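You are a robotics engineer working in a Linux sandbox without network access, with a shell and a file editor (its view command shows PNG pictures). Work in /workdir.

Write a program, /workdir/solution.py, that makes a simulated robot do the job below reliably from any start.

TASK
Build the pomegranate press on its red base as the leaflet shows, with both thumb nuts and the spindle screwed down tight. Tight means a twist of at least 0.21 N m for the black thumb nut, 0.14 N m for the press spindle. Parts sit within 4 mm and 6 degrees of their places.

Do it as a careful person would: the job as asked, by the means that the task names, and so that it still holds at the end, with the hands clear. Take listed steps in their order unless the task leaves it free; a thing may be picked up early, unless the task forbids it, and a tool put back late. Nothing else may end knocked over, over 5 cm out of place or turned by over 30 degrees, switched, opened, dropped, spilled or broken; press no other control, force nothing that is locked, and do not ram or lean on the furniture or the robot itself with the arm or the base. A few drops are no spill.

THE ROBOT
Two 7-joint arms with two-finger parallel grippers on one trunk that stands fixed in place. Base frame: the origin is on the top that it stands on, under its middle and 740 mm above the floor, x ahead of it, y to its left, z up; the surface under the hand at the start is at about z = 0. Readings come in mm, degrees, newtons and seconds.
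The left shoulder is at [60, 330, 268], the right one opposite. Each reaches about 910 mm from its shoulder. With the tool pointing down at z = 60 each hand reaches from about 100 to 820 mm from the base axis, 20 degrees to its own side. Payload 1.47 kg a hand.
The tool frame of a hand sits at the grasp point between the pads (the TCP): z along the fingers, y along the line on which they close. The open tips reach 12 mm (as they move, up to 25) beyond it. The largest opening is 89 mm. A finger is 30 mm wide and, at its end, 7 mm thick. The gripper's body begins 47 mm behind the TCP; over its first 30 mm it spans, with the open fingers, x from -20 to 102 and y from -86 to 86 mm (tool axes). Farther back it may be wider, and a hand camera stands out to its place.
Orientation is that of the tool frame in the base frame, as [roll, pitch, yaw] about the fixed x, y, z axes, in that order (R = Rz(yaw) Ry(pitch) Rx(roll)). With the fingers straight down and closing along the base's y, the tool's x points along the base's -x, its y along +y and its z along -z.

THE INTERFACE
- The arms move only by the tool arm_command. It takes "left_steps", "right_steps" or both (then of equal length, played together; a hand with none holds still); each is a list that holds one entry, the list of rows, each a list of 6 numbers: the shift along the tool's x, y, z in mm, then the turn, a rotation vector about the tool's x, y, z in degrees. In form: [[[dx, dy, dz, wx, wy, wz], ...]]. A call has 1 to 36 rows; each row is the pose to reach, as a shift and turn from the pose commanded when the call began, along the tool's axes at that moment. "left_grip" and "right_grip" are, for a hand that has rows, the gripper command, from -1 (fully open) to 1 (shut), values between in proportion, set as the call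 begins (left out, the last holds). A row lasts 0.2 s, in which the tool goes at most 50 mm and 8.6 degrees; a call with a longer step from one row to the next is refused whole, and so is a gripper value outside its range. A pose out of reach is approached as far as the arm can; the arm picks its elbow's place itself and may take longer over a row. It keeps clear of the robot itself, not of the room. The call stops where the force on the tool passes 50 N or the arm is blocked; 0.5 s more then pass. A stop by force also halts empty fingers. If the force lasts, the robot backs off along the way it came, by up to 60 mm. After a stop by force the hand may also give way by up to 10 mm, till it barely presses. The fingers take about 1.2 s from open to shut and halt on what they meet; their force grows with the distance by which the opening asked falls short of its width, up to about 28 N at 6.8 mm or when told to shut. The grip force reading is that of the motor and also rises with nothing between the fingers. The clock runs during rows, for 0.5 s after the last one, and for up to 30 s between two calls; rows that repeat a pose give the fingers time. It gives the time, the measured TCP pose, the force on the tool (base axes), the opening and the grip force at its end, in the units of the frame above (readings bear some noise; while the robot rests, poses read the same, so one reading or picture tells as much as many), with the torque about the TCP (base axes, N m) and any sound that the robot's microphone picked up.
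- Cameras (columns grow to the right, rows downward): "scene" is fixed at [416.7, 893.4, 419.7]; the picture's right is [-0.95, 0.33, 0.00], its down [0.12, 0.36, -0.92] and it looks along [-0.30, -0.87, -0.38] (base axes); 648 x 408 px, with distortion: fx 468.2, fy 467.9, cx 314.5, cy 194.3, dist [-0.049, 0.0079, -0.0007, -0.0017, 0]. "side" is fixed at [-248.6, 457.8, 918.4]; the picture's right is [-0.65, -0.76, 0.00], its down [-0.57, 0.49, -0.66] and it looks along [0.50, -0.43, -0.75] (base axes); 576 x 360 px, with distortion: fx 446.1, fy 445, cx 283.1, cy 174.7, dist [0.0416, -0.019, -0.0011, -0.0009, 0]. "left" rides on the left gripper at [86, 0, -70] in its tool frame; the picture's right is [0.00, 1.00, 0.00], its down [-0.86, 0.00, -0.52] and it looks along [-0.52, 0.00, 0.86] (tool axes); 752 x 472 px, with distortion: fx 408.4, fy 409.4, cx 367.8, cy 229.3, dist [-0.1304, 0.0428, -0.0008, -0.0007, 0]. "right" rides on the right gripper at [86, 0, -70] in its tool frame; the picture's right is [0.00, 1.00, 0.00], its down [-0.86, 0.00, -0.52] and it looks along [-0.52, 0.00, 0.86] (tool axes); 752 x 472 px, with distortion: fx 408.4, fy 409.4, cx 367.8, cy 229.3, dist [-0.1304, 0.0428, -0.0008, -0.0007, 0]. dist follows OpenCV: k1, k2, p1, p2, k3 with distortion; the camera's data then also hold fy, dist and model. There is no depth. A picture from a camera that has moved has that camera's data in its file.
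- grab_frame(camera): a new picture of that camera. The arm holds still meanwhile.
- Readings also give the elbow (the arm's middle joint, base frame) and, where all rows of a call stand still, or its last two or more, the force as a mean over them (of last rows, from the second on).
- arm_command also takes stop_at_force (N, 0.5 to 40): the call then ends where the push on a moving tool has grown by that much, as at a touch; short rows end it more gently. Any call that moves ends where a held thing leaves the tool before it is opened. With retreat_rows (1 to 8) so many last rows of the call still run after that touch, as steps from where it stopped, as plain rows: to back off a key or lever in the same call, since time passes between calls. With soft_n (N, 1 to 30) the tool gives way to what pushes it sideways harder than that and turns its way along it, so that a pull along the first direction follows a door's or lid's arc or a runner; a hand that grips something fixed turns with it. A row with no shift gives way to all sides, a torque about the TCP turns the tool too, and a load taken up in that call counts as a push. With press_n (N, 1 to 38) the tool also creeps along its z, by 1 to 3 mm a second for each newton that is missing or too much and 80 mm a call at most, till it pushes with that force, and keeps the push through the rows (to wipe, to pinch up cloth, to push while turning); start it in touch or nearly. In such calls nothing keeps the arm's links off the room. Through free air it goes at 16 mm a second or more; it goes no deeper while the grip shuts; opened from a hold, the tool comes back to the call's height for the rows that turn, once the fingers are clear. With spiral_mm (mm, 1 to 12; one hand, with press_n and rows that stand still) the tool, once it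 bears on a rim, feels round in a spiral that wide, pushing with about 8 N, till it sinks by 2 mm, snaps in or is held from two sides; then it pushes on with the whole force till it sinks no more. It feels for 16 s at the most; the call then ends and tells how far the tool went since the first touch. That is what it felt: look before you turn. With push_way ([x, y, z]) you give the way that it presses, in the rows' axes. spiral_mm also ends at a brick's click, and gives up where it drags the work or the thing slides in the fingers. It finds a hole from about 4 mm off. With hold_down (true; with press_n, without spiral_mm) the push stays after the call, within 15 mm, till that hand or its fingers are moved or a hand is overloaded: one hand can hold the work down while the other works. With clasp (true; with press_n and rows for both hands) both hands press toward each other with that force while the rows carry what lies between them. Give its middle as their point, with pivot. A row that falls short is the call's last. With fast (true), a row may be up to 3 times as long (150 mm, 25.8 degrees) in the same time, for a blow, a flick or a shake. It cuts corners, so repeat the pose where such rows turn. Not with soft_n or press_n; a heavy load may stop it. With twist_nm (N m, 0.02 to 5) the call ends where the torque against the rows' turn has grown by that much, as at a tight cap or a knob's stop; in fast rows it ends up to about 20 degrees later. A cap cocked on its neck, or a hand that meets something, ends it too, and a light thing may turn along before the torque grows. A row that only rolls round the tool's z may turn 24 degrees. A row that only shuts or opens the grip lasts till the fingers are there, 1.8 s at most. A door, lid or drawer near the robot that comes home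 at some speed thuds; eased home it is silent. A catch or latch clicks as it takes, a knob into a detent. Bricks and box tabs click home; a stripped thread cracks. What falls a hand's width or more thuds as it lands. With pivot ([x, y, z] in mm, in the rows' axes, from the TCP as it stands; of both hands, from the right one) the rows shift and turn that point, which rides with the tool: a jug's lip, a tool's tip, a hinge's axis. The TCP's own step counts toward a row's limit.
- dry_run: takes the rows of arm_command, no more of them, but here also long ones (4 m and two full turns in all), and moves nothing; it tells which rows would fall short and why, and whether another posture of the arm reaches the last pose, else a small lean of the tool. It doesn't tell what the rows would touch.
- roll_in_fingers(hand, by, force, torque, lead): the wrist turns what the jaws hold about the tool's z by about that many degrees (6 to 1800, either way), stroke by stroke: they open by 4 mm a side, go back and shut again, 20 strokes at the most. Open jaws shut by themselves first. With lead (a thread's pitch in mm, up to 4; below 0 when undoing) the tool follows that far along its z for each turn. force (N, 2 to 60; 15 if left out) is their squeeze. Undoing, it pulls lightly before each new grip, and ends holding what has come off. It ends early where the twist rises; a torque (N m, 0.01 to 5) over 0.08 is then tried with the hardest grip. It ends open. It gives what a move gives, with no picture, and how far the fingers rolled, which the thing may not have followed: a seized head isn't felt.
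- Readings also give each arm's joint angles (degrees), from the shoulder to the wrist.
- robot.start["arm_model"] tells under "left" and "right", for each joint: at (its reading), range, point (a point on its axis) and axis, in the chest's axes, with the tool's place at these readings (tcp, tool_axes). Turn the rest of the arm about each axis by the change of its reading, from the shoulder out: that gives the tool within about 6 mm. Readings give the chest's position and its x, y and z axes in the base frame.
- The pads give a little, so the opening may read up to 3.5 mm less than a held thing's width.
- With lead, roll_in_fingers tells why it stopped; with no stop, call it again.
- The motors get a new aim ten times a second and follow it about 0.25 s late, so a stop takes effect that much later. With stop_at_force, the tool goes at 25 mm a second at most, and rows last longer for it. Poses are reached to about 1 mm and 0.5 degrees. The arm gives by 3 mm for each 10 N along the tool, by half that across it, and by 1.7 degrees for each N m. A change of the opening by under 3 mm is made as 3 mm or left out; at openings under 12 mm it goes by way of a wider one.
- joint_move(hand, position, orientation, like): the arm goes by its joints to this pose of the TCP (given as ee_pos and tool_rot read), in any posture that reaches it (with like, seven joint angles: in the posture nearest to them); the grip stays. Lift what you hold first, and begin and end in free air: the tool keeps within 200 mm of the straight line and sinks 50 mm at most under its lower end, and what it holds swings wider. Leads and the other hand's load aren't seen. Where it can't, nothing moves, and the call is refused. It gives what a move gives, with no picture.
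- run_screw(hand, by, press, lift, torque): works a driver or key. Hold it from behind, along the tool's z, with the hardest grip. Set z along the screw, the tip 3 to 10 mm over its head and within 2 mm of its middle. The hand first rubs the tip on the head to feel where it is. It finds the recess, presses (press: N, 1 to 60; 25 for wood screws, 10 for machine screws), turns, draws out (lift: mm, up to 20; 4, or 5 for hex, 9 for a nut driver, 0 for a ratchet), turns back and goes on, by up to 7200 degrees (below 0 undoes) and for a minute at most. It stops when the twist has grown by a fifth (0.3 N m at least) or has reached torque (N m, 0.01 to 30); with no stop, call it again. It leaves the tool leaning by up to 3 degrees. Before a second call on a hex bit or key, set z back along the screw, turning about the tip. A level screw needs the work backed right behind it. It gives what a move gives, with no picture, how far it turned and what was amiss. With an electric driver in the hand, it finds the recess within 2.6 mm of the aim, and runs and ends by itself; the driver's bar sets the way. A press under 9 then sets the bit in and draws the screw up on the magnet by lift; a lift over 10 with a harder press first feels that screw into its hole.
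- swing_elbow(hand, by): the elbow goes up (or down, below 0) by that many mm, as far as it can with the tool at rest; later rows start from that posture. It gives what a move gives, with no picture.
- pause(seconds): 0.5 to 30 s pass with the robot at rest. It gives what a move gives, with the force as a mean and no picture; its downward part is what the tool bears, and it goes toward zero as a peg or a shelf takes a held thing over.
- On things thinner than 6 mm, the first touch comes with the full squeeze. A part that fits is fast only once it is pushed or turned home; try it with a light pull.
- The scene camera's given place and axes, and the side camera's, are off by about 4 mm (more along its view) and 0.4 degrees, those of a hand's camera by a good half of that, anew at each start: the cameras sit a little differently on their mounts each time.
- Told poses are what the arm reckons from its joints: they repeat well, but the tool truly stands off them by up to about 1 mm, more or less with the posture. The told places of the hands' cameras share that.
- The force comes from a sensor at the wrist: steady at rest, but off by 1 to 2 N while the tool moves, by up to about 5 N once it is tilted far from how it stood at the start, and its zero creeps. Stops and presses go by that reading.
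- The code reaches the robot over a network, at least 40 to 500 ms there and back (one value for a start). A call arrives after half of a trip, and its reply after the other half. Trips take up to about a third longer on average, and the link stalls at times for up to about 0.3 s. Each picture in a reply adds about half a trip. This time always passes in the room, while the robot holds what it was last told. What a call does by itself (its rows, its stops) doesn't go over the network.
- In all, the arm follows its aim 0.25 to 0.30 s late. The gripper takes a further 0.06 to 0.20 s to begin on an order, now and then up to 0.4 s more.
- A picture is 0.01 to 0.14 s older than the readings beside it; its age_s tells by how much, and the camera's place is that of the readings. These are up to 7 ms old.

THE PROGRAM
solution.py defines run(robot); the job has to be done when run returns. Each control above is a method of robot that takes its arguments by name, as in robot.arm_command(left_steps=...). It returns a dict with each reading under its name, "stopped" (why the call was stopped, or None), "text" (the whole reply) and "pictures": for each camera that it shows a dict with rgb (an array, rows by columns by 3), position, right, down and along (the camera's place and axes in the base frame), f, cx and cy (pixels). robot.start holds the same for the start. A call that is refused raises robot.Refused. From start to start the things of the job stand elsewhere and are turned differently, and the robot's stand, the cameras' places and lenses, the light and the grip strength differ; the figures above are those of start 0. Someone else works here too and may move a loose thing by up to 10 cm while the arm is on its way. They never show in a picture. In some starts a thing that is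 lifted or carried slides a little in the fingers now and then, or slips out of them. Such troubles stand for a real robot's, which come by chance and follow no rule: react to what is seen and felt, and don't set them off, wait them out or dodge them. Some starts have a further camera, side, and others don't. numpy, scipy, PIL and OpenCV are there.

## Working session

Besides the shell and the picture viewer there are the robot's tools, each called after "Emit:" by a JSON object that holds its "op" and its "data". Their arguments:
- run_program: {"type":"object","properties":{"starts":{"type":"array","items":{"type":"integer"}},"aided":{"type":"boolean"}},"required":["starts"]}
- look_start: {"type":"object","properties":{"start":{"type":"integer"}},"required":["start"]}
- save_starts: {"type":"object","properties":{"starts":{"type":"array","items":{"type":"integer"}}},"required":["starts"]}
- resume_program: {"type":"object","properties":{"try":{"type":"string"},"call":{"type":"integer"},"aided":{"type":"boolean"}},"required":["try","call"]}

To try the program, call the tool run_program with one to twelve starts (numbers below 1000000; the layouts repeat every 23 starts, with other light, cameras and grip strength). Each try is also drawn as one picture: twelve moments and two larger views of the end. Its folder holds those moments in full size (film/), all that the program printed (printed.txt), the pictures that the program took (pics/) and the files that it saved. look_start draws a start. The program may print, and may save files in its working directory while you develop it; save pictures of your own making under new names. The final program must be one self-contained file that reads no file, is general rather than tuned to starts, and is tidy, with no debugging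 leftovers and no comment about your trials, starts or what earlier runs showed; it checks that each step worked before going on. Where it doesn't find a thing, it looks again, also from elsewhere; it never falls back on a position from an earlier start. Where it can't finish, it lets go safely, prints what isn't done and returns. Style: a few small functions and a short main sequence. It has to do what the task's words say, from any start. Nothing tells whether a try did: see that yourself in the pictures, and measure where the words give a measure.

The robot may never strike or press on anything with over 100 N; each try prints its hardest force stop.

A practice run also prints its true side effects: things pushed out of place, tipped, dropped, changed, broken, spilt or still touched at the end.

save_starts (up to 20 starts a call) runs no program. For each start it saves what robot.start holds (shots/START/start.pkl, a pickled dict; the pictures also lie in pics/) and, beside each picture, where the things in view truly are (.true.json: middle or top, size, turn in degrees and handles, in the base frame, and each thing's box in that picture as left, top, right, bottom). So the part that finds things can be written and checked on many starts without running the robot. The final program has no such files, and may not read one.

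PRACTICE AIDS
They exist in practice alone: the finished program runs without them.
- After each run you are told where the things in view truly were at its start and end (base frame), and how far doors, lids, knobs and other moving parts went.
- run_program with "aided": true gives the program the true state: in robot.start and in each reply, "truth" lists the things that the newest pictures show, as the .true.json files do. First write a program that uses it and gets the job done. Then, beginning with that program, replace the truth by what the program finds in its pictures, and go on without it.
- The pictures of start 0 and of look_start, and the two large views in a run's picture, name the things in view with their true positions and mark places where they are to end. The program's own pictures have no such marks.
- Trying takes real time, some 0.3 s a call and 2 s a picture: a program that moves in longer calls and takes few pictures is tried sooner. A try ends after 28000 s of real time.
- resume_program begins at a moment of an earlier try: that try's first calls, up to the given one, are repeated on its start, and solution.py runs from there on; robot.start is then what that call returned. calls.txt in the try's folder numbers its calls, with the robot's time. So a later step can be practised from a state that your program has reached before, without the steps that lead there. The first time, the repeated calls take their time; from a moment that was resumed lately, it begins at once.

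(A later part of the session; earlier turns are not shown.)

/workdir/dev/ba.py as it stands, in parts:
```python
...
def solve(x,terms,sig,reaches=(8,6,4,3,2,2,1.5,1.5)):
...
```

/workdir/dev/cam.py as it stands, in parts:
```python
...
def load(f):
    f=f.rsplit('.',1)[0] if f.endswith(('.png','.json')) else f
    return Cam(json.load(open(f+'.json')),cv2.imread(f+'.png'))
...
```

```bash
cd /workdir && cat dev/ba.py && cat dev/fing2.py && cat dev/cam.py && cat dev/kin.py && cat dev/sheet.py dev/m.py
```

```text
import sys,pickle; sys.path.insert(0,'/workdir/dev')
import numpy as np, cv2
from cam import Cam
from kin import rot, Rot
from m import montage
np.set_printoptions(precision=2,suppress=True,linewidth=200)
def pose(v):
    T=np.eye(4); T[:3,:3]=Rot.from_rotvec(v[3:],degrees=True).as_matrix(); T[:3,3]=v[:3]; return T
MOUNT=np.eye(4); a=np.arcsin(.517); MOUNT[:3,:3]=np.array([[0,1,0],[-np.cos(a),0,-np.sin(a)],[-np.sin(a),0,np.cos(a)]]).T; MOUNT[:3,3]=[86,0,-70]
def ring(r,z,x=0,n=40,a0=0,a1=360):
    a=np.radians(np.linspace(a0,a1,n,endpoint=False)); c,s=np.cos(a),np.sin(a)
    return np.c_[x+r*c,r*s,z+0*a,-s,c,0*a]
def line(a,b,n=12):
    a,b=np.array(a,float),np.array(b,float); t=(np.arange(n)[:,None]+.5)/n
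    return np.c_[a+t*(b-a),np.tile((b-a)/np.linalg.norm(b-a),(n,1))]
def sides(eye,r,z0,z1,x=0,n=12):
    a=np.arctan2(eye[1],eye[0]-x); h=np.arccos(min(1,r/np.hypot(eye[1],eye[0]-x)))
    return np.vstack([line([x+r*np.cos(b),r*np.sin(b),z0],[x+r*np.cos(b),r*np.sin(b),z1],n) for b in (a-h,a+h)])
def near(eye,r,z,x=0,n=16,far=False,span=70):
    a=np.degrees(np.arctan2(eye[1],eye[0]-x))+180*far; return ring(r,z,x,n,a-span,a+span)
def box(eye,a,b,z0,z1,n=14):
    o=[]
    for s in (-1,1):
        o.append(line([s*a,-b+4,z0 if s*eye[0]>a+8 else z1],[s*a,b-4,z0 if s*eye[0]>a+8 else z1],n))
        o.append(line([-a+4,s*b,z0 if s*eye[1]>b+8 else z1],[a-4,s*b,z0 if s*eye[1]>b+8 else z1],2*n))
    return np.vstack(o)
def base(eye,d):
    return np.vstack([box(eye,d['a'],d['b'],d['z0'],d['t'])]+[sides(eye,d['rod'],20,182,s*d['sp'],24) for s in(-1,1)]+[ring(d['tip'],d['top'],s*d['sp'],12) for s in(-1,1)]+[ring(d['ri'],d['rz'])])
class V:
    def __init__(s,e,mode):
        s.e=e; p=e['pic']; s.img=cv2.GaussianBlur(p['rgb'].astype('float32'),(0,0),.7)
        s.c=Cam(dict(p,position=[0,0,0],right=[1,0,0],down=[0,1,0],along=[0,0,1]))
        T=np.eye(4)
        if mode=='cam':
            T[:3,:3]=Rot.from_matrix(np.array([p['right'],p['down'],p['along']]).T).as_matrix(); T[:3,3]=p['position']; T=T@np.linalg.inv(MOUNT)
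        else: T[:3,:3]=rot(e['rpy']); T[:3,3]=e['pos']
        s.tool=T; s.h=e['hand']
        m=np.ones((472,752),'uint8')
        for sg in (-1,1):
            P=np.array([[x,sg*y,z] for x in(-17,17) for y in(43,60) for z in (14,-30)]+[[17,sg*70,-40],[17,sg*40,-40]])
            cv2.fillConvexPoly(m,cv2.convexHull(s.c.proj((P-MOUNT[:3,3])@MOUNT[:3,:3]).astype('int32')),0)
        m[:4]=m[-4:]=m[:,:4]=m[:,-4:]=0; s.m=m
def sample(img,uv): return cv2.remap(img,uv.astype('float32'),None,cv2.INTER_CUBIC)
def pix(v,T,F):
    X=F[:,:3]@T[:3,:3].T+T[:3,3]; u=v.c.proj(X); t=v.c.proj(X+.1*F[:,3:]@T[:3,:3].T)-u
    n=t[:,::-1]*[1,-1]; return u,n/np.linalg.norm(n,axis=1)[:,None],X[:,2]
def search(v,u,n,z,reach):
    t=np.arange(-reach-1,reach+1.01,.25); P=sample(v.img,u[:,None]+t[None,:,None]*n[:,None])
    g=np.linalg.norm(P[:,4:]-P[:,:-4],axis=2); t=t[2:-2]
    pk=(g[:,1:-1]>=g[:,2:])&(g[:,1:-1]>g[:,:-2])
    k=np.argmax(pk*g[:,1:-1]*np.exp(-(t[1:-1]/reach)**2),1)+1; i=np.arange(len(k))
    a,b,c=g[i,k-1],g[i,k],g[i,k+1]; off=t[k]+.125*(a-c)/np.minimum(a-2*b+c,-1e-6)
    ok=cv2.remap(v.m,u[None].astype('float32'),None,cv2.INTER_NEAREST)[0]*pk[i,k-1]*(z>20)
    return np.clip(off,-reach,reach),ok*b*b/(b*b+36)
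def solve(x,terms,sig,reaches=(8,6,4,3,2,2,1.5,1.5)):
    x0=x.copy(); x=x.copy()
    for reach in reaches:
        O=terms(x); U=[pix(v,T,F) for v,T,F in O]; S=[search(o[0],*u,reach) for o,u in zip(O,U)]
        u=np.vstack([a[0] for a in U]); n=np.vstack([a[1] for a in U]); r=np.concatenate([s[0] for s in S]); w=np.concatenate([s[1] for s in S])
        J=np.stack([((np.vstack([pix(*o)[0] for o in terms(x+1e-3*e)])-u)*n).sum(1)*1e3 for e in np.eye(len(x))],1)
        J=np.where(np.abs(J)>200,0,J); d=np.zeros(len(x))
        for _ in range(6):
            W=w/(1+((r-J@d)/(reach/4))**2)
            d=np.linalg.solve(J.T@(J*W[:,None])+np.diag(1/sig**2),J.T@(W*r)+(x0-x)/sig**2)
        x+=d
    e=r-J@d
    return x,np.sqrt((W*e*e).sum()/W.sum()),np.sqrt(np.diag(np.linalg.inv(J.T@(J*W[:,None])+np.diag(1/sig**2))))
def draw(v,T,F,crop=None):
    im=np.ascontiguousarray(v.e['pic']['rgb'][...,::-1]); u=pix(v,T,F)[0]
    im=cv2.resize(im,None,fx=3,fy=3,interpolation=cv2.INTER_CUBIC)
    for a in (u+.5)*3-.5:
        if np.abs(a).max()<1e4: cv2.circle(im,(int(round(a[0])),int(round(a[1]))),1,(0,255,0),-1)
    if crop:
        c=(np.median(u,0)*3).astype(int); im=np.pad(im,((crop,crop),(crop,crop),(0,0)))[c[1]:c[1]+2*crop,c[0]:c[0]+2*crop]
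    return im
if __name__=='__main__':
  for run in ('007_start15','007_start10'):
    D=pickle.load(open(f'/workdir/runs/{run}/log.pkl','rb')); L=D['log']; t=D['truth']['red press base'][0]
    d0=dict(a=105,b=57.5,t=15,z0=0.5,rod=4,sp=78,tip=3,top=194,ri=29.3,rz=21); K=list(d0)
    for mode in ('cam','ee'):
      for h in ('left','right'):
        vs=[V(e,mode) for e in L if e['tag']=='base' and e['hand']==h]
        def terms(x,vs=vs):
            B=pose([x[0],x[1],x[2],0,0,x[3]]); d=dict(zip(K,x[10:])); o=[]
            for v in vs:
                T=np.linalg.inv(v.tool@pose(x[4:10])@MOUNT)@B; o.append((v,T,base(np.linalg.inv(T)[:3,3],d)))
            return o
        x=np.r_[t['centre'][:2],0,t['yaw'],np.zeros(6),list(d0.values())]
        x,rms,sd=solve(x,terms,np.r_[5,5,1,3,3,3,3,.5,.5,.5,.3,.3,2,1,.5,.5,.5,.5,1,2])
        print(run,mode,h,'rms',round(rms,3),x[:4],x[4:10],dict(zip(K,x[10:].round(1).tolist())))
        out=[]
        for v in vs:
            y,_,_=solve(x[:4],lambda y:terms(np.r_[y,x[4:]],[v]),np.array([5,5,.01,3]),(3,2,1.5)); out.append((y-x[:4])[[0,1,3]])
        print('   ',np.array(out).T.round(2).tolist())
    montage([draw(*o,crop=450) for o in terms(x)[:6]],3,.7)
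from ba import *
import copy
def tip(w): return 12+np.sqrt(55**2-(35.465+(w-88.9)/2)**2)-42.04
def fing(w,d):
    z=tip(w); o=[]
    for s in (-1,1):
        y=s*(w/2+d['y0']); Y=s*(w/2+d['ft']); Yb=s*(w/2+d['yb'])
        o+=[line([d['xa'],y+2.5*s,z+d['za']],[d['xa'],Y-.7*s,z+d['za']],5),line([12,y,z+d['zb']],[-11,y,z+d['zb']],16),line([d['xa'],Y,z-3],[d['xa'],Y,z-16],12),
            line([-d['xp'],y,z-4],[-d['xp'],y,z-32],16),line([d['xb'],Yb,z-16],[d['xb'],Yb,z-32],10)]
    return np.vstack(o)
f0=dict(y0=0,ft=6.3,yb=13,xa=15,za=-.5,zb=-.5,xp=15,xb=7)
b0=dict(a=105,b=57.3,t=16.5,z0=1,rod=4,sp=78,tip=3,top=194,ri=29.3,rz=21)
if __name__=='__main__':
    sets=[]
    for run in ('007_start15','007_start10'):
        D=pickle.load(open(f'/workdir/runs/{run}/log.pkl','rb')); L=D['log']; t=D['truth']['red press base'][0]
        for h in ('left','right'):
            vs=[V(e,'ee') for e in L if e['tag']=='base' and e['hand']==h]
            fs=[V(e,'ee') for e in L if e['tag'] in('grip','base') and e['hand']==h and e['w']>40]
            for f in fs: f.m[4:-4,4:-4]=1
            m,rms,sd=solve(np.zeros(6),lambda x:[(f,np.linalg.inv(pose(x)@MOUNT),fing(f.e['w'],f0)) for f in fs[:3]],np.r_[3,3,3,.3,.3,.3],(25,20,12,8,4,2,2))
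            print(run,h,m,rms,sd)
            sets.append((vs,fs,np.r_[t['centre'][:2],0,t['yaw'],m]))
    def terms(x):
        f=dict(zip(f0,x[:8])); d=dict(zip(b0,x[8:18])); o=[]
        for k,(vs,fs,_) in enumerate(sets):
            y=x[18+10*k:28+10*k]; B=pose([y[0],y[1],y[2],0,0,y[3]]); M=pose(y[4:])@MOUNT
            for v in vs:
                T=np.linalg.inv(v.tool@M)@B; o.append((v,T,base(np.linalg.inv(T)[:3,3],d)[:-40]))
            for v in fs[::2]: o.append((v,np.linalg.inv(M),fing(v.e['w'],f)))
        return o
    x=np.concatenate([list(f0.values()),list(b0.values())]+[s[2] for s in sets])
    x,rms,sd=solve(x,terms,np.r_[[.5]*7,2,.3,.3,2,1,.5,.1,.5,.1,1,2,np.tile([5,5,.5,3,3,3,3,.5,.5,.5],4)],(6,4,3,2,1.5,1.5))
    print(rms,dict(zip(list(f0)+list(b0),x[:18].round(2).tolist()))); print(x[18:].reshape(4,10))
    f=dict(zip(f0,x[:8]))
    for vs,fs,_ in sets:
        for g in fs[:3]:
            m,rms,sd=solve(np.zeros(6),lambda x:[(g,np.linalg.inv(pose(x)@MOUNT),fing(g.e['w'],f))],np.r_[3,3,3,.3,.3,.3],(25,20,12,8,4,2,2)); print(m,round(rms,2))
import json,cv2,numpy as np
class Cam:
    def __init__(s,d,img=None):
        s.d=d; s.p=np.array(d['position'],float); s.R=np.array([d['right'],d['down'],d['along']],float)
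        s.K=np.array([[d['f'],0,d['cx']],[0,d['fy'],d['cy']],[0,0,1]]); s.D=np.array(d['dist'],float); s.img=img
    def proj(s,X):
        X=np.asarray(X,float); c=(X-s.p)@s.R.T; x=c[...,0]/c[...,2]; y=c[...,1]/c[...,2]; r=np.minimum(x*x+y*y,3)
        k1,k2,p1,p2,k3=s.D; g=1+r*(k1+r*(k2+r*k3))
        return np.stack([s.K[0,0]*(x*g+2*p1*x*y+p2*(r+2*x*x))+s.K[0,2],s.K[1,1]*(y*g+p1*(r+2*y*y)+2*p2*x*y)+s.K[1,2]],-1)
    def ray(s,uv):
        n=cv2.undistortPointsIter(np.array(uv,float).reshape(-1,1,2),s.K,s.D,None,None,(3,50,1e-9)).reshape(-1,2)
        d=np.c_[n,np.ones(len(n))]@s.R; return d/np.linalg.norm(d,axis=1)[:,None]
    def hit(s,uv,axis,val):
        d=s.ray(uv); return s.p+d*((val-s.p[axis])/d[:,axis])[:,None]
    def plane(s,o,a,b,w,h,res):
        u,v=np.meshgrid((np.arange(int(w/res))*res-w/2),(np.arange(int(h/res))*res-h/2))
        uv=s.proj(np.array(o)+u[...,None]*np.array(a)+v[...,None]*np.array(b)).astype('float32')
        return cv2.remap(s.img,uv[...,0],uv[...,1],cv2.INTER_CUBIC)
def load(f):
    f=f.rsplit('.',1)[0] if f.endswith(('.png','.json')) else f
    return Cam(json.load(open(f+'.json')),cv2.imread(f+'.png'))
def grid(im,w,h,res,step,o=(0,0),sg=(1,1)):
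    im=np.clip(255*(im/255.)**0.7,0,255).astype('uint8')
    for x in np.arange(-int(w/2/step)*step,w/2,step):
        i=int((x+w/2)/res); im[::4,i]=(0,255,0); cv2.putText(im,str(int(o[0]+sg[0]*x)),(i+1,10),0,.35,(255,0,0))
    for y in np.arange(-int(h/2/step)*step,h/2,step):
        i=int((y+h/2)/res); im[i,::4]=(0,255,0); cv2.putText(im,str(int(o[1]+sg[1]*y)),(0,i-1),0,.35,(255,0,0))
    return im
import numpy as np
from scipy.spatial.transform import Rotation as Rot
def rot(rpy): return Rot.from_euler('xyz', rpy, degrees=True).as_matrix()
def rz(a): return rot([0,0,a])
def down(yaw, pitch=0): return rz(yaw)@rot([0,pitch,0])@rot([180,0,180])
class Chain:
    def __init__(s,start,h):
        m=start['arm_model'][h]; c=np.array(start['chest position'])
        s.at=np.array(m['at']); s.rng=np.array(m['range']); s.pt=np.array(m['point'])+c; s.ax=np.array(m['axis']); s.ax/=np.linalg.norm(s.ax,axis=1)[:,None]
        s.tcp=np.array(m['tcp'])+c; s.R=np.array(m['tool_axes']).T
    def fk(s,q):
        R=np.eye(3); t=np.zeros(3); P=[];A=[]
        Rs=Rot.from_rotvec(s.ax*(np.array(q)-s.at)[:,None],degrees=True).as_matrix()
        for p,a,r in zip(s.pt,s.ax,Rs):
            P.append(R@p+t); A.append(R@a)
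            t=R@(p-r@p)+t; R=R@r
        return R@s.tcp+t, R@s.R, np.array(P), np.array(A)
    def ik(s,p,R,q,fix=2):
        q=np.array(q,float)
        for _ in range(60):
            p0,R0,P,A=s.fk(q)
            e=np.r_[(p-p0)/300,Rot.from_matrix(R@R0.T).as_rotvec()]
            if np.linalg.norm(e)<1e-4: return q
            J=np.vstack([np.cross(A,p0-P).T/300,A.T]); J[:,fix]=0
            d=np.degrees(J.T@np.linalg.solve(J@J.T+1e-4*np.eye(6),e))
            q+=d*min(1,25/np.abs(d).max())
        return None
if __name__=='__main__':
    import pickle
    np.set_printoptions(precision=1,suppress=True,linewidth=200)
    st=pickle.load(open('/workdir/shots/0/start.pkl','rb'))
    for h in ('left','right'):
        c=Chain(st,h); p,R,P,A=c.fk(np.zeros(7)); print(h,p,R.round(2)); print(P,A.round(2))
    c=Chain(st,'left')
    for r in (160,180,200,240,300,400,600,700):
      for z in (25,120,300):
        print(r,z,c.ik(np.array([60+r,330,z]),down(90),[0,-20,0,120,0,70,0]),c.ik(np.array([60+r,330,z]),down(90),[0,20,0,120,180,-20,0]))
import sys,pickle; sys.path.insert(0,'/workdir/dev')
from m import *
from kin import rot
L=pickle.load(open(sys.argv[1],'rb'))['log']
if len(sys.argv)==2:
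  for i,e in enumerate(L):
    R=rot(e['rpy']); p=e['pic']
    print(i,e['tag'],e['hand'],e['pos'],e['rpy'],e['w'],(R.T@(p['position']-np.array(e['pos']))).round(1),(p['position']-np.array(e['pos'])-R@[86,0,-70]).round(1),(R.T@p['along']).round(4))
else:
  montage([L[int(i)]['pic']['rgb'][...,::-1] for i in sys.argv[4:]],int(sys.argv[2]),float(sys.argv[3]))
import sys,cv2,numpy as np
def bright(im,g=0.7): return np.clip(255*(im/255.)**g,0,255).astype('uint8')
def montage(ims,cols,scale=1,out='/workdir/tmp/a.png',g=0.7):
    ims=[cv2.imread(i) if isinstance(i,str) else i for i in ims]
    ims=[cv2.resize(bright(i,g),None,fx=scale,fy=scale,interpolation=cv2.INTER_CUBIC if scale>1 else cv2.INTER_AREA) for i in ims]
    h=max(i.shape[0] for i in ims); w=max(i.shape[1] for i in ims)
    rows=-(-len(ims)//cols); M=np.zeros((rows*h,cols*w,3),'uint8')
    for k,i in enumerate(ims): M[k//cols*h:k//cols*h+i.shape[0],k%cols*w:k%cols*w+i.shape[1]]=i
    cv2.imwrite(out,M)
if __name__=='__main__':
    montage(sys.argv[3:],int(sys.argv[1]),float(sys.argv[2]))
```

View /workdir/start0/pics/000_side.png

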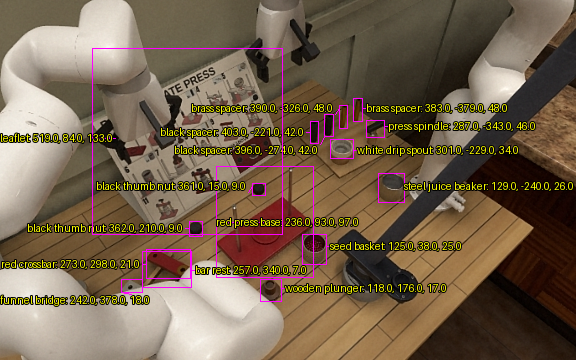

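View /workdir/start0/pics/000_scene.png

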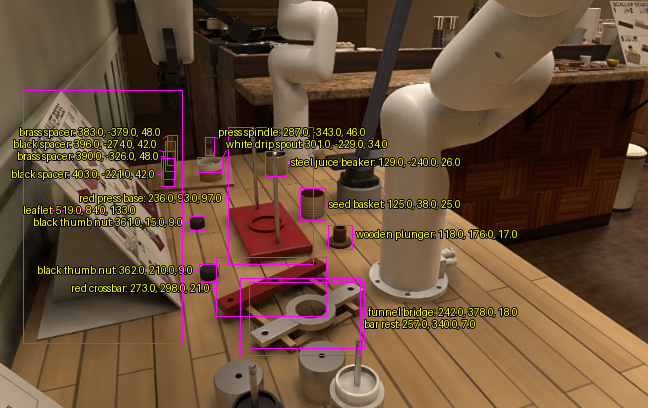

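```bash
cd /workdir && cat runs/008_start0/printed.txt | head -20; cat dev/summ.py; ls shots/0 shots/0/pics; python3 - <<'E'
import pickle,json,glob,numpy as np
st=pickle.load(open('shots/0/start.pkl','rb'))
print(st['arm_model']['left']['range'],st['arm_model']['right']['range'])
for s in range(23):
    T={}
    for f in glob.glob(f'shots/{s}/pics/*.true.json'):
        d=json.load(open(f))
        d=d if isinstance(d,list) else d.get('things',d)
        for t in d: T.setdefault(t['name'],{})[tuple(t['centre'])]=t
    o=[]
    for n in ('steel juice beaker','seed basket','wooden plunger','red crossbar','funnel bridge','press spindle','white drip spout'):
        for c in T.get(n,{}):
            o.append(f"{n.split()[-1][:5]}({c[0]:.0f},{c[1]:.0f}) L{np.hypot(c[0]-60,c[1]-330):.0f} R{np.hypot(c[0]-60,c[1]+330):.0f}")
    print(s,' '.join(o))
E
```

```text
  jump t=5.5 r [ 400.2 -520.1  329.4] 60.0 w 88.8 F [0.0, -0.3, 0.0] M [0.04, 0.01, 0.0] [-29, -17, 0, 118, 0, 79, 91] 
== steel juice beaker
 best (np.float64(13.971589149161188), np.float64(100.0), np.float64(13.977766938047864))
Traceback (most recent call last):
  File "solution.py", line 132, in run
    R.park(); job(L,TR['steel juice beaker'][0],47.6,56,mid,22,16); L.park()
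              ~~~^^^^^^^^^^^^^^^^^^^^^^^^^^^^^^^^^^^^^^^^^^^^^^^^^
  File "solution.py", line 107, in job
    a.jump(down([*p[:2],290],y),flip); a.grip(wo); a.to_z(t['foot_top_z'][1]+70); a.shot(n+' hover')
    ~~~~~~^^^^^^^^^^^^^^^^^^^^^^^^^^^
  File "solution.py", line 55, in jump
    s.r=s.robot.joint_move(hand=s.h,position=T[:3,3].tolist(),orientation=Rot.from_matrix(T[:3,:3]).as_euler('xyz',degrees=True).tolist(),like=q.tolist()); s.aim=T; s.show('jump')
        ~~~~~~~~~~~~~~~~~~^^^^^^^^^^^^^^^^^^^^^^^^^^^^^^^^^^^^^^^^^^^^^^^^^^^^^^^^^^^^^^^^^^^^^^^^^^^^^^^^^^^^^^^^^^^^^^^^^^^^^^^^^^^^^^^^^^^^^^^^^^^^^^^^
import json,glob,pickle,numpy as np
for s in range(25):
    st=pickle.load(open(f'shots/{s}/start.pkl','rb'))
    T={}
    for f in glob.glob(f'shots/{s}/pics/*.true.json'):
        for t in json.load(open(f))['things']:
            T[(t['name'],tuple(t['centre']))]=t
    print('==',s,list(st['pictures']),st['left_ee_pos'],st['right_ee_pos'],st['left_tool_rot'],st['right_tool_rot'],st['pictures']['scene']['position'], st['chest position'])
    print('; '.join(f"{t['name'].replace('black ','b').replace('press ','')} {[int(x) for x in t['centre']]} {int(t['yaw'])}" for k,t in sorted(T.items())))
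    if s in(0,1,2,3): print({t['name']:(t['size'],t['foot_top_z']) for k,t in T.items()})
shots/0:
pics
start.pkl

shots/0/pics:
000_left.json
000_left.png
000_left.true.json
000_right.json
000_right.png
000_right.true.json
000_scene.json
000_scene.png
000_scene.true.json
000_side.json
000_side.png
000_side.true.json
[[-175.0, 175.0], [-116.0, 118.0], [-175.0, 175.0], [-3.0, 181.0], [-175.0, 175.0], [-95.0, 178.0], [-175.0, 175.0]] [[-175.0, 175.0], [-116.0, 118.0], [-175.0, 175.0], [-3.0, 181.0], [-175.0, 175.0], [-95.0, 178.0], [-175.0, 175.0]]
0 beake(129,-240) L574 R113 baske(125,38) L299 R374 plung(118,176) L165 R509 cross(273,298) L215 R663 bridg(242,378) L188 R731 spind(287,-343) L710 R227 spout(301,-229) L609 R261
1 beake(77,-190) L520 R141 baske(197,-32) L387 R328 plung(115,58) L278 R392 cross(315,321) L255 R699 bridg(314,406) L265 R779 spind(324,-343) L723 R264 spout(326,-228) L618 R285
2 beake(64,-200) L530 R130 baske(102,57) L276 R389 plung(125,138) L203 R472 cross(281,313) L222 R680 bridg(258,395) L208 R752 spind(257,-344) L702 R197 spout(264,-230) L596 R227
3 beake(106,-70) L403 R264 baske(164,84) L267 R427 plung(155,200) L161 R538 cross(240,356) L182 R709 bridg(227,440) L200 R788 spind(360,-305) L702 R301 spout(350,-191) L596 R322
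4 beake(101,-116) L448 R218 baske(99,27) L305 R359 plung(97,124) L209 R456 cross(246,308) L187 R665 bridg(248,393) L198 R747 spind(301,-356) L727 R242 spout(287,-242) L615 R243
5 beake(157,-233) L571 R137 baske(119,65) L271 R399 plung(115,166) L173 R499 cross(248,286) L193 R644 bridg(245,371) L189 R725 spind(278,-347) L711 R219 spout(273,-232) L601 R234
6 beake(65,-158) L488 R172 baske(145,-7) L348 R334 plung(89,106) L226 R437 cross(244,313) L185 R669 bridg(219,395) L172 R742 spind(255,-331) L689 R195 spout(263,-216) L583 R233
7 beake(99,-224) L555 R113 baske(95,77) L255 R409 plung(90,161) L172 R492 cross(213,285) L159 R634 bridg(257,358) L199 R716 spind(271,-329) L692 R211 spout(276,-214) L585 R245
8 beake(109,-200) L532 R139 baske(101,48) L285 R380 plung(102,155) L180 R487 cross(319,274) L265 R657 bridg(328,359) L270 R739 spind(302,-355) L726 R243 spout(288,-240) L614 R245
9 beake(155,-258) L596 R119 baske(85,64) L267 R395 plung(126,197) L148 R531 cross(238,320) L178 R674 bridg(222,404) L178 R752 spind(266,-326) L688 R206 spout(267,-211) L579 R239
10 beake(146,-74) L413 R270 baske(202,58) L307 R413 plung(199,187) L199 R535 cross(392,326) L332 R735 bridg(393,411) L343 R812 spind(376,-350) L750 R317 spout(383,-235) L651 R337
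11 beake(29,-147) L478 R186 baske(219,-51) L413 R321 plung(145,131) L216 R469 cross(313,293) L256 R672 bridg(308,378) L253 R750 spind(298,-349) L720 R239 spout(310,-234) L617 R268
12 beake(107,-158) L490 R178 baske(119,125) L213 R459 plung(149,206) L153 R543 cross(235,357) L177 R709 bridg(260,438) L227 R794 spind(313,-303) L682 R254 spout(322,-189) L581 R298
13 beake(62,-222) L552 R108 baske(116,0) L335 R335 plung(164,248) L132 R587 cross(326,289) L269 R674 bridg(326,374) L270 R753 spind(259,-341) L700 R199 spout(260,-226) L591 R225
14 beake(40,-142) L472 R189 baske(96,81) L252 R413 plung(115,187) L153 R520 cross(304,320) L244 R694 bridg(319,403) L269 R777 spind(259,-311) L671 R200 spout(258,-196) L562 R239
15 beake(173,-119) L463 R239 baske(125,-9) L345 R328 plung(105,187) L150 R519 cross(375,307) L316 R711 bridg(377,392) L323 R789 spind(271,-336) L699 R211 spout(266,-221) L588 R233
16 beake(136,-158) L494 R188 baske(122,69) L268 R404 plung(127,201) L145 R535 cross(291,300) L233 R671 bridg(292,385) L238 R752 spind(258,-329) L688 R198 spout(253,-215) L578 R225
17 beake(217,-101) L459 R278 baske(121,-6) L341 R330 plung(104,114) L220 R446 cross(246,319) L186 R675 bridg(238,404) L193 R755 spind(286,-356) L722 R227 spout(282,-241) L613 R239
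18 beake(66,-145) L475 R185 baske(127,52) L286 R388 plung(91,180) L153 R511 cross(267,285) L212 R649 bridg(270,370) L214 R731 spind(264,-344) L704 R204 spout(253,-229) L591 R218
19 beake(138,-107) L444 R236 baske(116,68) L268 R402 plung(104,172) L164 R504 cross(299,274) L245 R650 bridg(292,359) L234 R727 spind(286,-359) L725 R228 spout(279,-244) L614 R235
20 beake(216,-255) L605 R173 baske(104,35) L298 R368 plung(101,184) L152 R516 cross(362,331) L302 R727 bridg(358,416) L310 R803 spind(327,-348) L729 R268 spout(323,-233) L621 R280
21 beake(166,-197) L538 R170 baske(129,42) L296 R378 plung(100,201) L135 R533 cross(311,316) L251 R693 bridg(327,399) L276 R776 spind(309,-346) L720 R250 spout(314,-231) L616 R273
22 beake(77,-197) L527 R134 baske(213,-41) L401 R327 plung(112,57) L278 R390 cross(304,330) L244 R704 bridg(304,415) L258 R784 spind(255,-303) L662 R197 spout(257,-188) L554 R243
```

```bash
cd /workdir && cat > dev/aided2.py <<'E'
import numpy as np, pickle
from collections import namedtuple
from scipy.spatial.transform import Rotation as Rot
np.set_printoptions(precision=1,suppress=True,linewidth=200)
def pose(x=0,y=0,z=0,roll=0,pitch=0,yaw=0):
    T=np.eye(4); T[:3,:3]=Rot.from_euler('xyz',[roll,pitch,yaw],degrees=True).as_matrix(); T[:3,3]=x,y,z; return T
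inv=np.linalg.inv
def move(T,P): return P@T[:3,:3].T+T[:3,3]
def wrap(a): return (a+180)%360-180
def heading(T): return np.degrees(np.arctan2(-T[0,1],T[1,1]))
def down(p,yaw,lean=0): return pose(*p,0,lean,yaw)@pose(pitch=180)
def tip(w): return np.sqrt(55**2-(w/2-9)**2)-30
def hand_boxes(w):
    t,a=tip(w),w/2
    half=np.array([(-15,15,a,a+7,t-11,t),(-15,15,a,a+14,t-40,t-11),(-15,15,a,a+26,t-60,t-35),(-15,15,0,a+45,t-85,t-60)])
    return np.vstack([half,half[:,[0,1,3,2,4,5]]*[1,1,-1,-1,1,1],[(-21,30,-50,50,-82,-47),(-37,37,-50,50,-150,-82),(-56,-33,-16,16,-118,-82),(74,110,-16,16,-101,-65),(30,92,-10,10,-117,-101),(-45,45,-45,45,-310,-150)]])
def post(x,y,r,top,z0=0):
    a=np.linspace(0,2*np.pi,int(8+r/2),endpoint=False)
    return np.array([(x+r*np.cos(b),y+r*np.sin(b),z) for z in np.arange(top,z0,-max(8,r/3)) for b in a]+[(x,y,top)])
def clearance(T,w,P):
    b=hand_boxes(w); p=move(inv(T),P); p=p[(np.abs(p-(20,0,-140))<(130,130,210)).all(1)][:,None]
    d=np.maximum(b[:,::2]-p,p-b[:,1::2])
    return (np.linalg.norm(np.maximum(d,0),axis=2)+np.minimum(d.max(2),0)).min(initial=40)
LOG=[]
class Arm:
    def __init__(s,robot,h):
        s.robot,s.h=robot,h; s.r=robot.start; m=s.r['arm_model'][h]; c=np.array(s.r['chest position'])
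        s.at=np.array(m['at']); s.rng=np.array(m['range']); s.pt=np.array(m['point'])+c; s.ax=np.array(m['axis']); s.ax/=np.linalg.norm(s.ax,axis=1)[:,None]
        s.tcp=np.array(m['tcp'])+c; s.R=np.array(m['tool_axes']).T; s.aim=s.T; s.parked=False
    @property
    def T(s): return pose(*s.r[s.h+'_ee_pos'],*s.r[s.h+'_tool_rot'])
    @property
    def q(s): return np.array(s.r[s.h+'_joint angles'])
    @property
    def w(s): return s.r[s.h+'_grip_width']
    def fk(s,q):
        R=np.eye(3); t=np.zeros(3); P=[];A=[]
        for p,a,r in zip(s.pt,s.ax,Rot.from_rotvec(s.ax*(q-s.at)[:,None],degrees=True).as_matrix()):
            P.append(R@p+t); A.append(R@a); t=R@(p-r@p)+t; R=R@r
        return R@s.tcp+t, R@s.R, np.array(P), np.array(A)
    def polar(s,T):
        d=T[:2,3]-s.pt[0,:2]; return np.hypot(*d),np.degrees(np.arctan2(d[1],d[0]))
    def ik(s,T):
        az=s.polar(T@pose(z=-270))[1]; sg=s.ax[0,2]
        q=np.array([sg*az,-20,0,120,0,70,sg*wrap(az-heading(T)+180)],float)
        for _ in range(25):
            p0,R0,P,A=s.fk(q); e=np.r_[(T[:3,3]-p0)/300,Rot.from_matrix(T[:3,:3]@R0.T).as_rotvec()]
            if np.linalg.norm(e)<1e-3:
                q[6]=wrap(q[6]); return q
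            J=np.vstack([np.cross(A,p0-P).T/300,A.T]); J[:,2]=0
            d=np.degrees(J.T@np.linalg.solve(J@J.T+1e-4*np.eye(6),e)); q+=d*min(1,25/np.abs(d).max())
    def slack(s,T):
        q=s.ik(T)
        if q is None: return -99
        return min(172-q[3],q[3]-25,165-abs(q[6]),100-abs(q[4]),q[5]-12,160-q[5])
    def show(s,tag):
        r=s.r; ex=[l for l in r['text'].split('\n') if not l.startswith(('left_','right_','t:','chest')) and 'allow' not in l]
        print(f"  {tag} t={r['t']} {s.h[0]}",s.T[:3,3],round(heading(s.T),1),'w',s.w,'F',r[s.h+'_contact_force'],'M',r[s.h+'_ft_torque'],s.q.round().astype(int).tolist(),ex or '')
    def jump(s,T):
        q=s.ik(T); q[6]=np.clip(q[6],-170,170); s.parked=False
        s.r=s.robot.joint_move(hand=s.h,position=T[:3,3].tolist(),orientation=Rot.from_matrix(T[:3,:3]).as_euler('xyz',degrees=True).tolist(),like=q.tolist()); s.aim=T; s.show('jump')
    def follow(s,Ts,tag='move',**kw):
        for i in range(0,len(Ts),36):
            rows=[]
            for T in Ts[i:i+36]:
                D=inv(s.aim)@T; rows.append([*D[:3,3].tolist(),*Rot.from_matrix(D[:3,:3]).as_rotvec(degrees=True).tolist()])
            s.r=s.robot.arm_command(**{s.h+'_steps':[rows]},**kw); s.aim=T; s.show(tag)
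            if s.r['stopped'] or 'press_n' in kw or 'soft_n' in kw: s.aim=s.T
            if s.r['stopped']: return False
        return True
    def line(s,T,step=35,**kw):
        D=inv(s.aim)@T; v=Rot.from_matrix(D[:3,:3]).as_rotvec(degrees=True); n=int(max(1,np.ceil(max(np.linalg.norm(D[:3,3])/step,np.linalg.norm(v)/8))))
        Ts=[]
        for k in np.arange(1,n+1)/n:
            E=np.eye(4); E[:3,:3]=Rot.from_rotvec(v*k,degrees=True).as_matrix(); E[:3,3]=D[:3,3]*k; Ts.append(s.aim@E)
        return s.follow(Ts,**kw)
    def rise(s,dz,**kw): return s.line(pose(z=dz)@s.aim,**kw)
    def swing(s,T):
        A=s.aim; (r0,a0),(r1,a1)=s.polar(A),s.polar(T); j=s.q[6]*s.ax[0,2]
        turn=wrap(heading(T)-heading(A)); turn+=360*np.round((a1-a0-turn+j-s.ik(T)[6]*s.ax[0,2])/360)
        n=int(np.ceil(max(abs(turn)/8,np.hypot(np.radians(a1-a0)*max(r0,r1),r1-r0)/35,abs(T[2,3]-A[2,3])/30,1))); Ts=[]
        for k in np.arange(1,n)/n:
            r,a=r0+k*(r1-r0),np.radians(a0+k*(a1-a0)); E=pose(yaw=k*turn)@A
            E[:3,3]=s.pt[0,0]+r*np.cos(a),s.pt[0,1]+r*np.sin(a),A[2,3]+k*(T[2,3]-A[2,3]); Ts.append(E)
        return s.follow(Ts+[T],'swing')
    def grip(s,w): s.follow([s.aim],'grip',**{s.h+'_grip':float(np.clip(1-2*w/89,-1,1))})
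    def shot(s,tag):
        r=s.robot.grab_frame(camera=s.h); LOG.append(dict(tag=tag,hand=s.h,pic=r['pictures'][s.h],pos=s.r[s.h+'_ee_pos'],rpy=s.r[s.h+'_tool_rot'],w=s.w,truth=r.get('truth')))
        return r.get('truth')
    def park(s):
        if s.parked: return
        s.jump(down([165,715,330],165) if s.h=='left' else down([400,-520,330],60)); s.parked=True
def at_height(T,z): return pose(z=z-T[2,3])@T
def run(robot):
    try: main(robot)
    finally: pickle.dump(dict(log=LOG),open('log.pkl','wb'))
def main(robot):
    L,R=Arm(robot,'left'),Arm(robot,'right'); TR={}
    for t in robot.start['truth']: TR.setdefault(t['name'],[]).append(t)
    b=TR['red press base'][0]; B=pose(*b['centre'][:2],0,yaw=b['yaw']); rods=[B@pose(x) for x in (-78,78)]
    lf=TR['leaflet'][0]['centre']
    fixed=[post(0,0,58,80),post(35,0,42,115),post(0,0,30,500),post(60,330,60,330),post(60,-330,60,330)]+[post(*r[:2,3],4,194) for r in rods]
    fixed+=[np.array([(lf[0]-96+h*.72,y,h+5) for h in range(0,270,15) for y in np.arange(lf[1]-210,lf[1]+220,20)])]
    loose=[t for n in TR for t in TR[n] if n not in('red press base','leaflet','bar rest','funnel bridge','red crossbar') and 'board' not in n]
    def cloud(): return np.vstack(fixed+[post(*t['centre'][:2],t['size'][0]/2,t['foot_top_z'][1]) for t in loose])
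    def best(a,Ts,w,P,top):
        o=sorted(((min(clearance(T,w,P),20),k) for k,T in enumerate(Ts)),reverse=True); r=(-99,0)
        for c,k in o:
            if c<r[0]: break
            r=max(r,(c+min(0,a.slack(Ts[k])-15,a.slack(at_height(Ts[k],top))-15)*.4,k))
        return r
    def job(arms,t,h,w,at,entry,seat,leans=(0,-15,-30),offs=None,extra=None,stop=None):
        print('==',t['name']); n=t['name']
        if t in loose: loose.remove(t)
        S=pose(*t['centre'][:2],t['foot_top_z'][0],yaw=t['yaw']); wo=min(89,w+24); P=cloud(); top=215+h+10-tip(w)+15; top=max(top,255)
        E=at@pose(z=max(seat,stop or 0)); o=[]
        for a in arms:
            for lean in leans:
                Gs=[down((0,0,h),y,lean)@pose(z=10-tip(w)) for y in (offs or range(0,360,10))]
                for G in ([[g] for g in Gs] if offs else [Gs]):
                    c1,k=best(a,[S@g for g in G],wo,P,top); g=G[k]
                    Ts=[E@pose(yaw=y)@g for y in ((0,180) if offs and 'spindle' not in n else range(0,360,10))]
                    c2,k=best(a,Ts,w+10,P,top); o.append((min(c1,c2)-abs(lean)*.1,a,lean,g,Ts[k],c1,c2))
        _,a,lean,G,Tend,c1,c2=max(o,key=lambda e:e[0]); print(' plan',a.h,lean,round(c1,1),round(c2,1))
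        (R if a is L else L).park(); T=S@G; up=(T[:3,:3].T@[0,0,-1]).tolist()
        a.jump(at_height(T,top+20)); a.grip(wo); a.line(pose(z=t['size'][2]-h+55)@T); a.shot(n+' hover')
        a.line(pose(z=25)@T); a.line(T,stop_at_force=6); a.shot(n+' open'); a.grip(0); a.shot(n+' closed')
        a.rise(35,step=10); a.line(at_height(a.aim,top)); a.shot(n+' lifted')
        a.swing(at_height(Tend,top)); zb=Tend[2,3]-E[2,3]
        a.line(at_height(Tend,entry+zb+15)); a.shot(n+' above')
        ok=a.line(at_height(Tend,entry+zb-8),stop_at_force=5)
        if not ok and a.T[2,3]-zb>entry-4 and not extra and seat<entry-6:
            a.follow([a.aim]*2,'spiral',press_n=8,spiral_mm=4,push_way=up)
        if extra: extra(a)
        else:
            if a.aim[2,3]>Tend[2,3]+12: a.line(at_height(a.aim,Tend[2,3]+10),step=10)
            a.line(at_height(a.aim,Tend[2,3]-(0 if stop else 8)),stop_at_force=5); a.shot(n+' seated'); print(' bottom at',round(a.T[2,3]-zb,1))
        a.grip(w+10); a.rise(30,step=15); a.line(at_height(a.aim,max(290,a.aim[2,3]))); a.grip(89)
        print(' truth',[(u['centre'],u['yaw'],u['tilt'],u['foot_top_z']) for u in a.shot(n+' done') if u['name']==n])
    def nut(a):
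        for k in range(3):
            a.r=robot.roll_in_fingers(hand=a.h,by=1080,force=20,torque=.3,lead=1.25); a.aim=a.T; a.show('roll')
            print(' truth',[(u['centre'],u['yaw'],u['tilt'],u['foot_top_z']) for u in a.shot('nut rolled') if 'nut' in u['name']])
    def spindle(a):
        a.follow([a.aim@pose(yaw=20*i) for i in range(1,9)],'turn',press_n=4,twist_nm=.25)
        print(' truth',[(u['centre'],u['yaw'],u['tilt'],u['foot_top_z']) for u in a.shot('spindle turned') if 'spindle' in u['name']])
    job([R],TR['steel juice beaker'][0],36,56,B,22,16)
    job([R],TR['black spacer'][0],54,22,rods[0],194,16,leans=(-38,))
    job([R],TR['black spacer'][1],60,22,rods[1],194,16,stop=76)
    job([L],TR['funnel bridge'][0],8.6,70,B,194,81,offs=[35,-35,145,-145,45,-45,135,-135],leans=(0,-12,12,-24,24))
    job([R,L],TR['white drip spout'][0],41,60,B,75,65)
    job([R,L],TR['seed basket'][0],36,52,B,110,95)
    job([R,L],TR['wooden plunger'][0],31,22,B,145,120)
    for t,r in zip(TR['brass spacer'],rods): job([R],t,66,16,r,194,90)
    job([L],TR['red crossbar'][0],10,28,B,194,168,offs=[0,180],leans=(0,-12,12,-24,24))
    for t,r in zip(TR['black thumb nut'],rods): job([L,R],t,13,30,r,194,182,extra=nut,leans=(0,))
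    job([R],TR['press spindle'][0],62,13,B,182,150,offs=[0,180],extra=spindle,leans=(0,)); R.park()
E
cp dev/aided2.py solution.py; python3 - <<'E'
import sys,pickle; sys.path.insert(0,'dev')
from aided2 import *
class Rb: start=pickle.load(open('shots/0/start.pkl','rb'))
a=Arm(Rb,'right')
for r in (108,130,160,180,195,205,220,250):
  for lean in (0,-15,-30):
    print(r,lean,a.ik(down((60+r,-330,50),180,lean)),a.ik(down((60+r,-330,90),180,lean)),a.ik(down((60+r,-330,270),180,lean)))
E
```

```text
108 0 None [  -0.1 -114.9    0.   193.3    0.   101.6   -0.1] [ -0.1 -81.9   0.  158.4   0.  103.5  -0.1]
108 -15 [ -0.1 -53.9   0.  186.6  -0.   62.4  -0.1] [ -0.1 -63.5   0.  182.4  -0.   76.1  -0.1] [ -0.1 -64.5   0.  153.   -0.  106.5  -0.1]
108 -30 [ -0.1 -25.2   0.  174.2  -0.   61.   -0. ] [ -0.1 -35.1   0.  171.8  -0.   73.3  -0. ] [ -0.1 -48.6   0.  148.   -0.  110.6  -0.1]
130 0 [ -0.1 -96.2   0.  197.6   0.   78.6  -0.1] [ -0.1 -93.2   0.  190.6   0.   82.6  -0.1] [ -0.1 -76.4   0.  157.6   0.   98.8  -0.1]
130 -15 [ -0.1 -42.8   0.  182.4  -0.   55.4  -0.1] [ -0.1 -52.9   0.  178.9  -0.   69.   -0.1] [ -0.1 -59.2   0.  151.3  -0.  102.9  -0.1]
130 -30 [ -0.1 -19.5   0.  170.   -0.   59.5  -0. ] [ -0.1 -28.8   0.  167.9  -0.   70.9  -0. ] [ -0.1 -43.5   0.  145.4  -0.  108.1  -0.1]
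160 0 [ -0.1 -59.5   0.  190.3   0.   49.2  -0.1] [ -0.1 -70.2   0.  186.1   0.   64.1  -0.1] [ -0.1 -68.8   0.  156.    0.   92.8  -0.1]
160 -15 [ -0.1 -31.5   0.  176.8  -0.   49.8  -0.1] [ -0.1 -41.3   0.  173.9  -0.   62.4  -0.1] [ -0.1 -52.    0.  148.5  -0.   98.5  -0.1]
160 -30 [ -0.1 -13.    0.  164.3  -0.   58.6  -0. ] [ -0.1 -21.3   0.  162.5  -0.   68.8  -0. ] [ -0.1 -36.8   0.  141.6  -0.  105.2  -0. ]
180 0 [ -0.1 -46.5   0.  186.2   0.   40.3  -0.1] [ -0.1 -58.5   0.  182.8   0.   55.7  -0.1] [ -0.1 -63.7   0.  154.6   0.   89.1  -0.1]
180 -15 [ -0.1 -25.5   0.  173.   -0.   47.5  -0. ] [ -0.1 -34.9   0.  170.5  -0.   59.4  -0.1] [ -0.1 -47.3   0.  146.4  -0.   96.   -0.1]
180 -30 [ -0.1  -9.    0.  160.5  -0.   58.6  -0. ] [ -0.1 -16.8   0.  158.8  -0.   68.1  -0. ] [ -0.1 -32.5   0.  138.8  -0.  103.7  -0. ]
195 0 [ -0.1 -39.4   0.  183.3   0.   36.1  -0.1] [ -0.1 -51.3   0.  180.3   0.   51.   -0.1] [ -0.1 -60.    0.  153.5   0.   86.6  -0.1]
195 -15 [ -0.1 -21.7   0.  170.2  -0.   46.5  -0. ] [ -0.1 -30.6   0.  167.8  -0.   57.8  -0. ] [ -0.1 -43.9   0.  144.6  -0.   94.3  -0.1]
195 -30 [ -0.1  -6.3   0.  157.6  -0.   58.7  -0. ] [ -0.1 -13.7   0.  155.9  -0.   67.8  -0. ] [ -0.  -29.3   0.  136.5  -0.  102.8  -0. ]
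205 0 [ -0.1 -35.4   0.  181.3   0.   34.   -0.1] [ -0.1 -47.    0.  178.6   0.   48.4  -0.1] [ -0.1 -57.5   0.  152.6   0.   85.   -0.1]
205 -15 [ -0.1 -19.3   0.  168.3  -0.   46.   -0. ] [ -0.1 -27.9   0.  166.1  -0.   56.8  -0. ] [ -0.1 -41.7   0.  143.4  -0.   93.3  -0.1]
205 -30 [ -0.1  -4.5   0.  155.6  -0.   58.9  -0. ] [ -0.1 -11.7   0.  154.   -0.   67.7  -0. ] [ -0.  -27.2   0.  135.   -0.  102.2  -0. ]
220 0 [ -0.1 -30.1   0.  178.5   0.   31.6  -0.1] [ -0.1 -41.2   0.  176.    0.   45.2  -0.1] [ -0.1 -53.8   0.  151.1   0.   82.7  -0.1]
220 -15 [ -0.1 -15.9   0.  165.5  -0.   45.4  -0. ] [ -0.1 -24.1   0.  163.4  -0.   55.8  -0. ] [ -0.1 -38.4   0.  141.5  -0.   91.9  -0.1]
220 -30 [ -0.   -1.9   0.  152.7  -0.   59.3  -0. ] [ -0.   -8.8   0.  151.1  -0.   67.7  -0. ] [ -0.  -24.1   0.  132.6  -0.  101.5  -0. ]
250 0 [ -0.1 -21.4   0.  172.8   0.   28.7  -0.1] [ -0.1 -31.6   0.  170.7   0.   40.9  -0.1] [ -0.1 -46.6   0.  147.8   0.   78.8  -0.1]
250 -15 [ -0.1  -9.8   0.  159.7  -0.   45.1  -0. ] [ -0.1 -17.3   0.  157.8  -0.   54.4  -0. ] [ -0.1 -31.9   0.  137.3  -0.   89.6  -0. ]
250 -30 [ -0.    2.9   0.  146.7  -0.   60.4  -0. ] [ -0.   -3.3   0.  145.2  -0.   68.1  -0. ] [ -0.  -18.1   0.  127.6  -0.  100.5  -0. ]
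```

```bash
cd /workdir && sed -i 's/return min(172-q\[3\],q\[3\]-25/return min(4*(181-q[3]),q[3]-25/' dev/aided2.py && cp dev/aided2.py solution.py
```

```text
(no output)
```

Emit:
{"op": "run_program", "data": {"starts": [0], "aided": true}}

```text
start 0: the program crashed; ended at 221 s after 146 calls; force stops 0; side effects: none; picture: runs/009_start0/film.png
truly, at the start (base frame, mm): red press base middle [236.0, 93.0, 97.0], turned -89.0 degrees; steel juice beaker middle [129.0, -240.0, 26.0], turned -178.0 degrees; black spacer middle [403.0, -221.0, 42.0], turned 173.0 degrees; brass spacer middle [390.0, -326.0, 48.0], turned 173.0 degrees; black spacer middle [396.0, -274.0, 42.0], turned 173.0 degrees; brass spacer middle [383.0, -379.0, 48.0], turned 173.0 degrees; funnel bridge middle [242.0, 378.0, 18.0], turned 21.0 degrees; white drip spout middle [301.0, -229.0, 34.0], turned 173.0 degrees; seed basket middle [125.0, 38.0, 25.0], turned -168.0 degrees; wooden plunger middle [118.0, 176.0, 17.0], turned -153.0 degrees; red crossbar middle [273.0, 298.0, 21.0], turned 21.0 degrees; black thumb nut middle [362.0, 210.0, 9.0], turned 151.0 degrees; black thumb nut middle [361.0, 15.0, 9.0], turned 180.0 degrees; press spindle middle [287.0, -343.0, 46.0], turned -97.0 degrees; leaflet middle [519.0, 84.0, 133.0], turned -87.0 degrees; bar rest middle [257.0, 340.0, 7.0], turned 21.0 degrees
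truly, at the end (base frame, mm): red press base middle [236.0, 93.0, 97.0], turned -89.0 degrees; steel juice beaker middle [236.0, 94.0, 46.0], turned 101.0 degrees; black spacer middle [234.0, 171.0, 53.0], turned 20.0 degrees; brass spacer middle [390.0, -326.0, 48.0], turned 173.0 degrees; black spacer middle [237.0, 15.0, 53.0], turned -129.0 degrees; brass spacer middle [383.0, -379.0, 48.0], turned 173.0 degrees; funnel bridge middle [242.0, 378.0, 18.0], turned 21.0 degrees; white drip spout middle [235.0, 93.0, 68.0], turned 152.0 degrees; seed basket middle [236.0, 93.0, 101.0], turned -97.0 degrees; wooden plunger middle [118.0, 176.0, 17.0], turned -153.0 degrees; red crossbar middle [273.0, 298.0, 21.0], turned 21.0 degrees; black thumb nut middle [362.0, 210.0, 9.0], turned 151.0 degrees; black thumb nut middle [361.0, 15.0, 9.0], turned 180.0 degrees; press spindle middle [287.0, -343.0, 46.0], turned -97.0 degrees; rock salt jar middle [270.0, 595.0, 74.0], turned 180.0 degrees; leaflet middle [519.0, 84.0, 133.0], turned -87.0 degrees
3, 6, 148, 1, 35, 27] 
  move t=205.3 r [124.7  37.4 254.6] -128.1 w 52.0 F [0.9, 0.6, -0.5] M [-0.08, 0.14, -0.01] [76, -20, 4, 132, 2, 67, 27] 
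  swing t=208.1 r [236.6  93.4 255.1] -59.2 w 52.0 F [0.0, -0.4, -0.7] M [0.05, -0.01, 0.0] [75, -3, -7, 116, -1, 67, -53] 
  move t=209.5 r [236.3  93.2 173.6] -59.3 w 52.0 F [0.3, -0.5, -0.3] M [0.08, 0.04, 0.0] [74, 1, -6, 125, 0, 54, -53] 
  move t=211.5 r [236.1  92.8 150.3] -59.3 w 52.0 F [0.2, -0.4, -0.9] M [0.06, 0.03, -0.01] [73, 3, -6, 127, 0, 50, -53] 
  move t=212.8 r [236.1  92.5 135.1] -59.3 w 52.0 F [0.2, -0.4, -1.0] M [0.06, 0.04, 0.0] [73, 5, -6, 128, 0, 48, -54] 
 bottom at 86.8
  grip t=214.3 r [236.1  92.6 135.4] -58.8 w 62.4 F [0.2, -0.2, 0.0] M [0.03, 0.04, -0.01] [73, 5, -6, 128, 0, 48, -54] 
  move t=215.5 r [236.1  92.8 165.4] -58.8 w 62.4 F [0.4, -0.8, 0.1] M [0.11, 0.05, -0.01] [73, 2, -5, 126, 0, 52, -54] 
  move t=217.0 r [235.8  92.5 290.1] -58.8 w 62.4 F [0.0, -0.4, 0.1] M [0.05, 0.0, -0.01] [71, -4, -4, 111, 0, 73, -53] 
  grip t=218.5 r [236.   92.7 290.1] -58.8 w 88.8 F [0.4, -0.3, -0.1] M [0.05, 0.07, -0.01] [72, -4, -4, 111, 0, 73, -53] 
 truth [([236.0, 93.0, 101.0], -97.0, 0, [76.0, 126.0])]
== wooden plunger
 plan right 0 20.0 20.0
Traceback (most recent call last):
  File "solution.py", line 95, in run
    try: main(robot)
         ~~~~^^^^^^^
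  File "solution.py", line 153, in main
    job([R,L],TR['wooden plunger'][0],31,22,B,145,120)
    ~~~^^^^^^^^^^^^^^^^^^^^^^^^^^^^^^^^^^^^^^^^^^^^^^^
  File "solution.py", line 126, in job
    a.jump(at_height(T,top+20)); a.grip(wo); a.line(pose(z=t['size'][2]-h+55)@T); a.shot(n+' hover')
    ~~~~~~^^^^^^^^^^^^^^^^^^^^^
  File "solution.py", line 61, in jump
    s.r=s.robot.joint_move(hand=s.h,position=T[:3,3].tolist(),orientation=Rot.from_matrix(T[:3,:3]).as_euler('xyz',degrees=True).tolist(),like=q.tolist()); s.aim=T; s.show('jump')
        ~~~~~~~~~~~~~~~~~~^^^^^^^^^^^^^^^^^^^^^^^^^^^^^^^^^^^^^^^^^^^^^^^^^^^^^^^^^^^^^^^^^^^^^^^^^^^^^^^^^^^^^^^^^^^^^^^^^^^^^^^^^^^^^^^^^^^^^^^^^^^^^^^^
Refused: it found no way there; nothing moved
```

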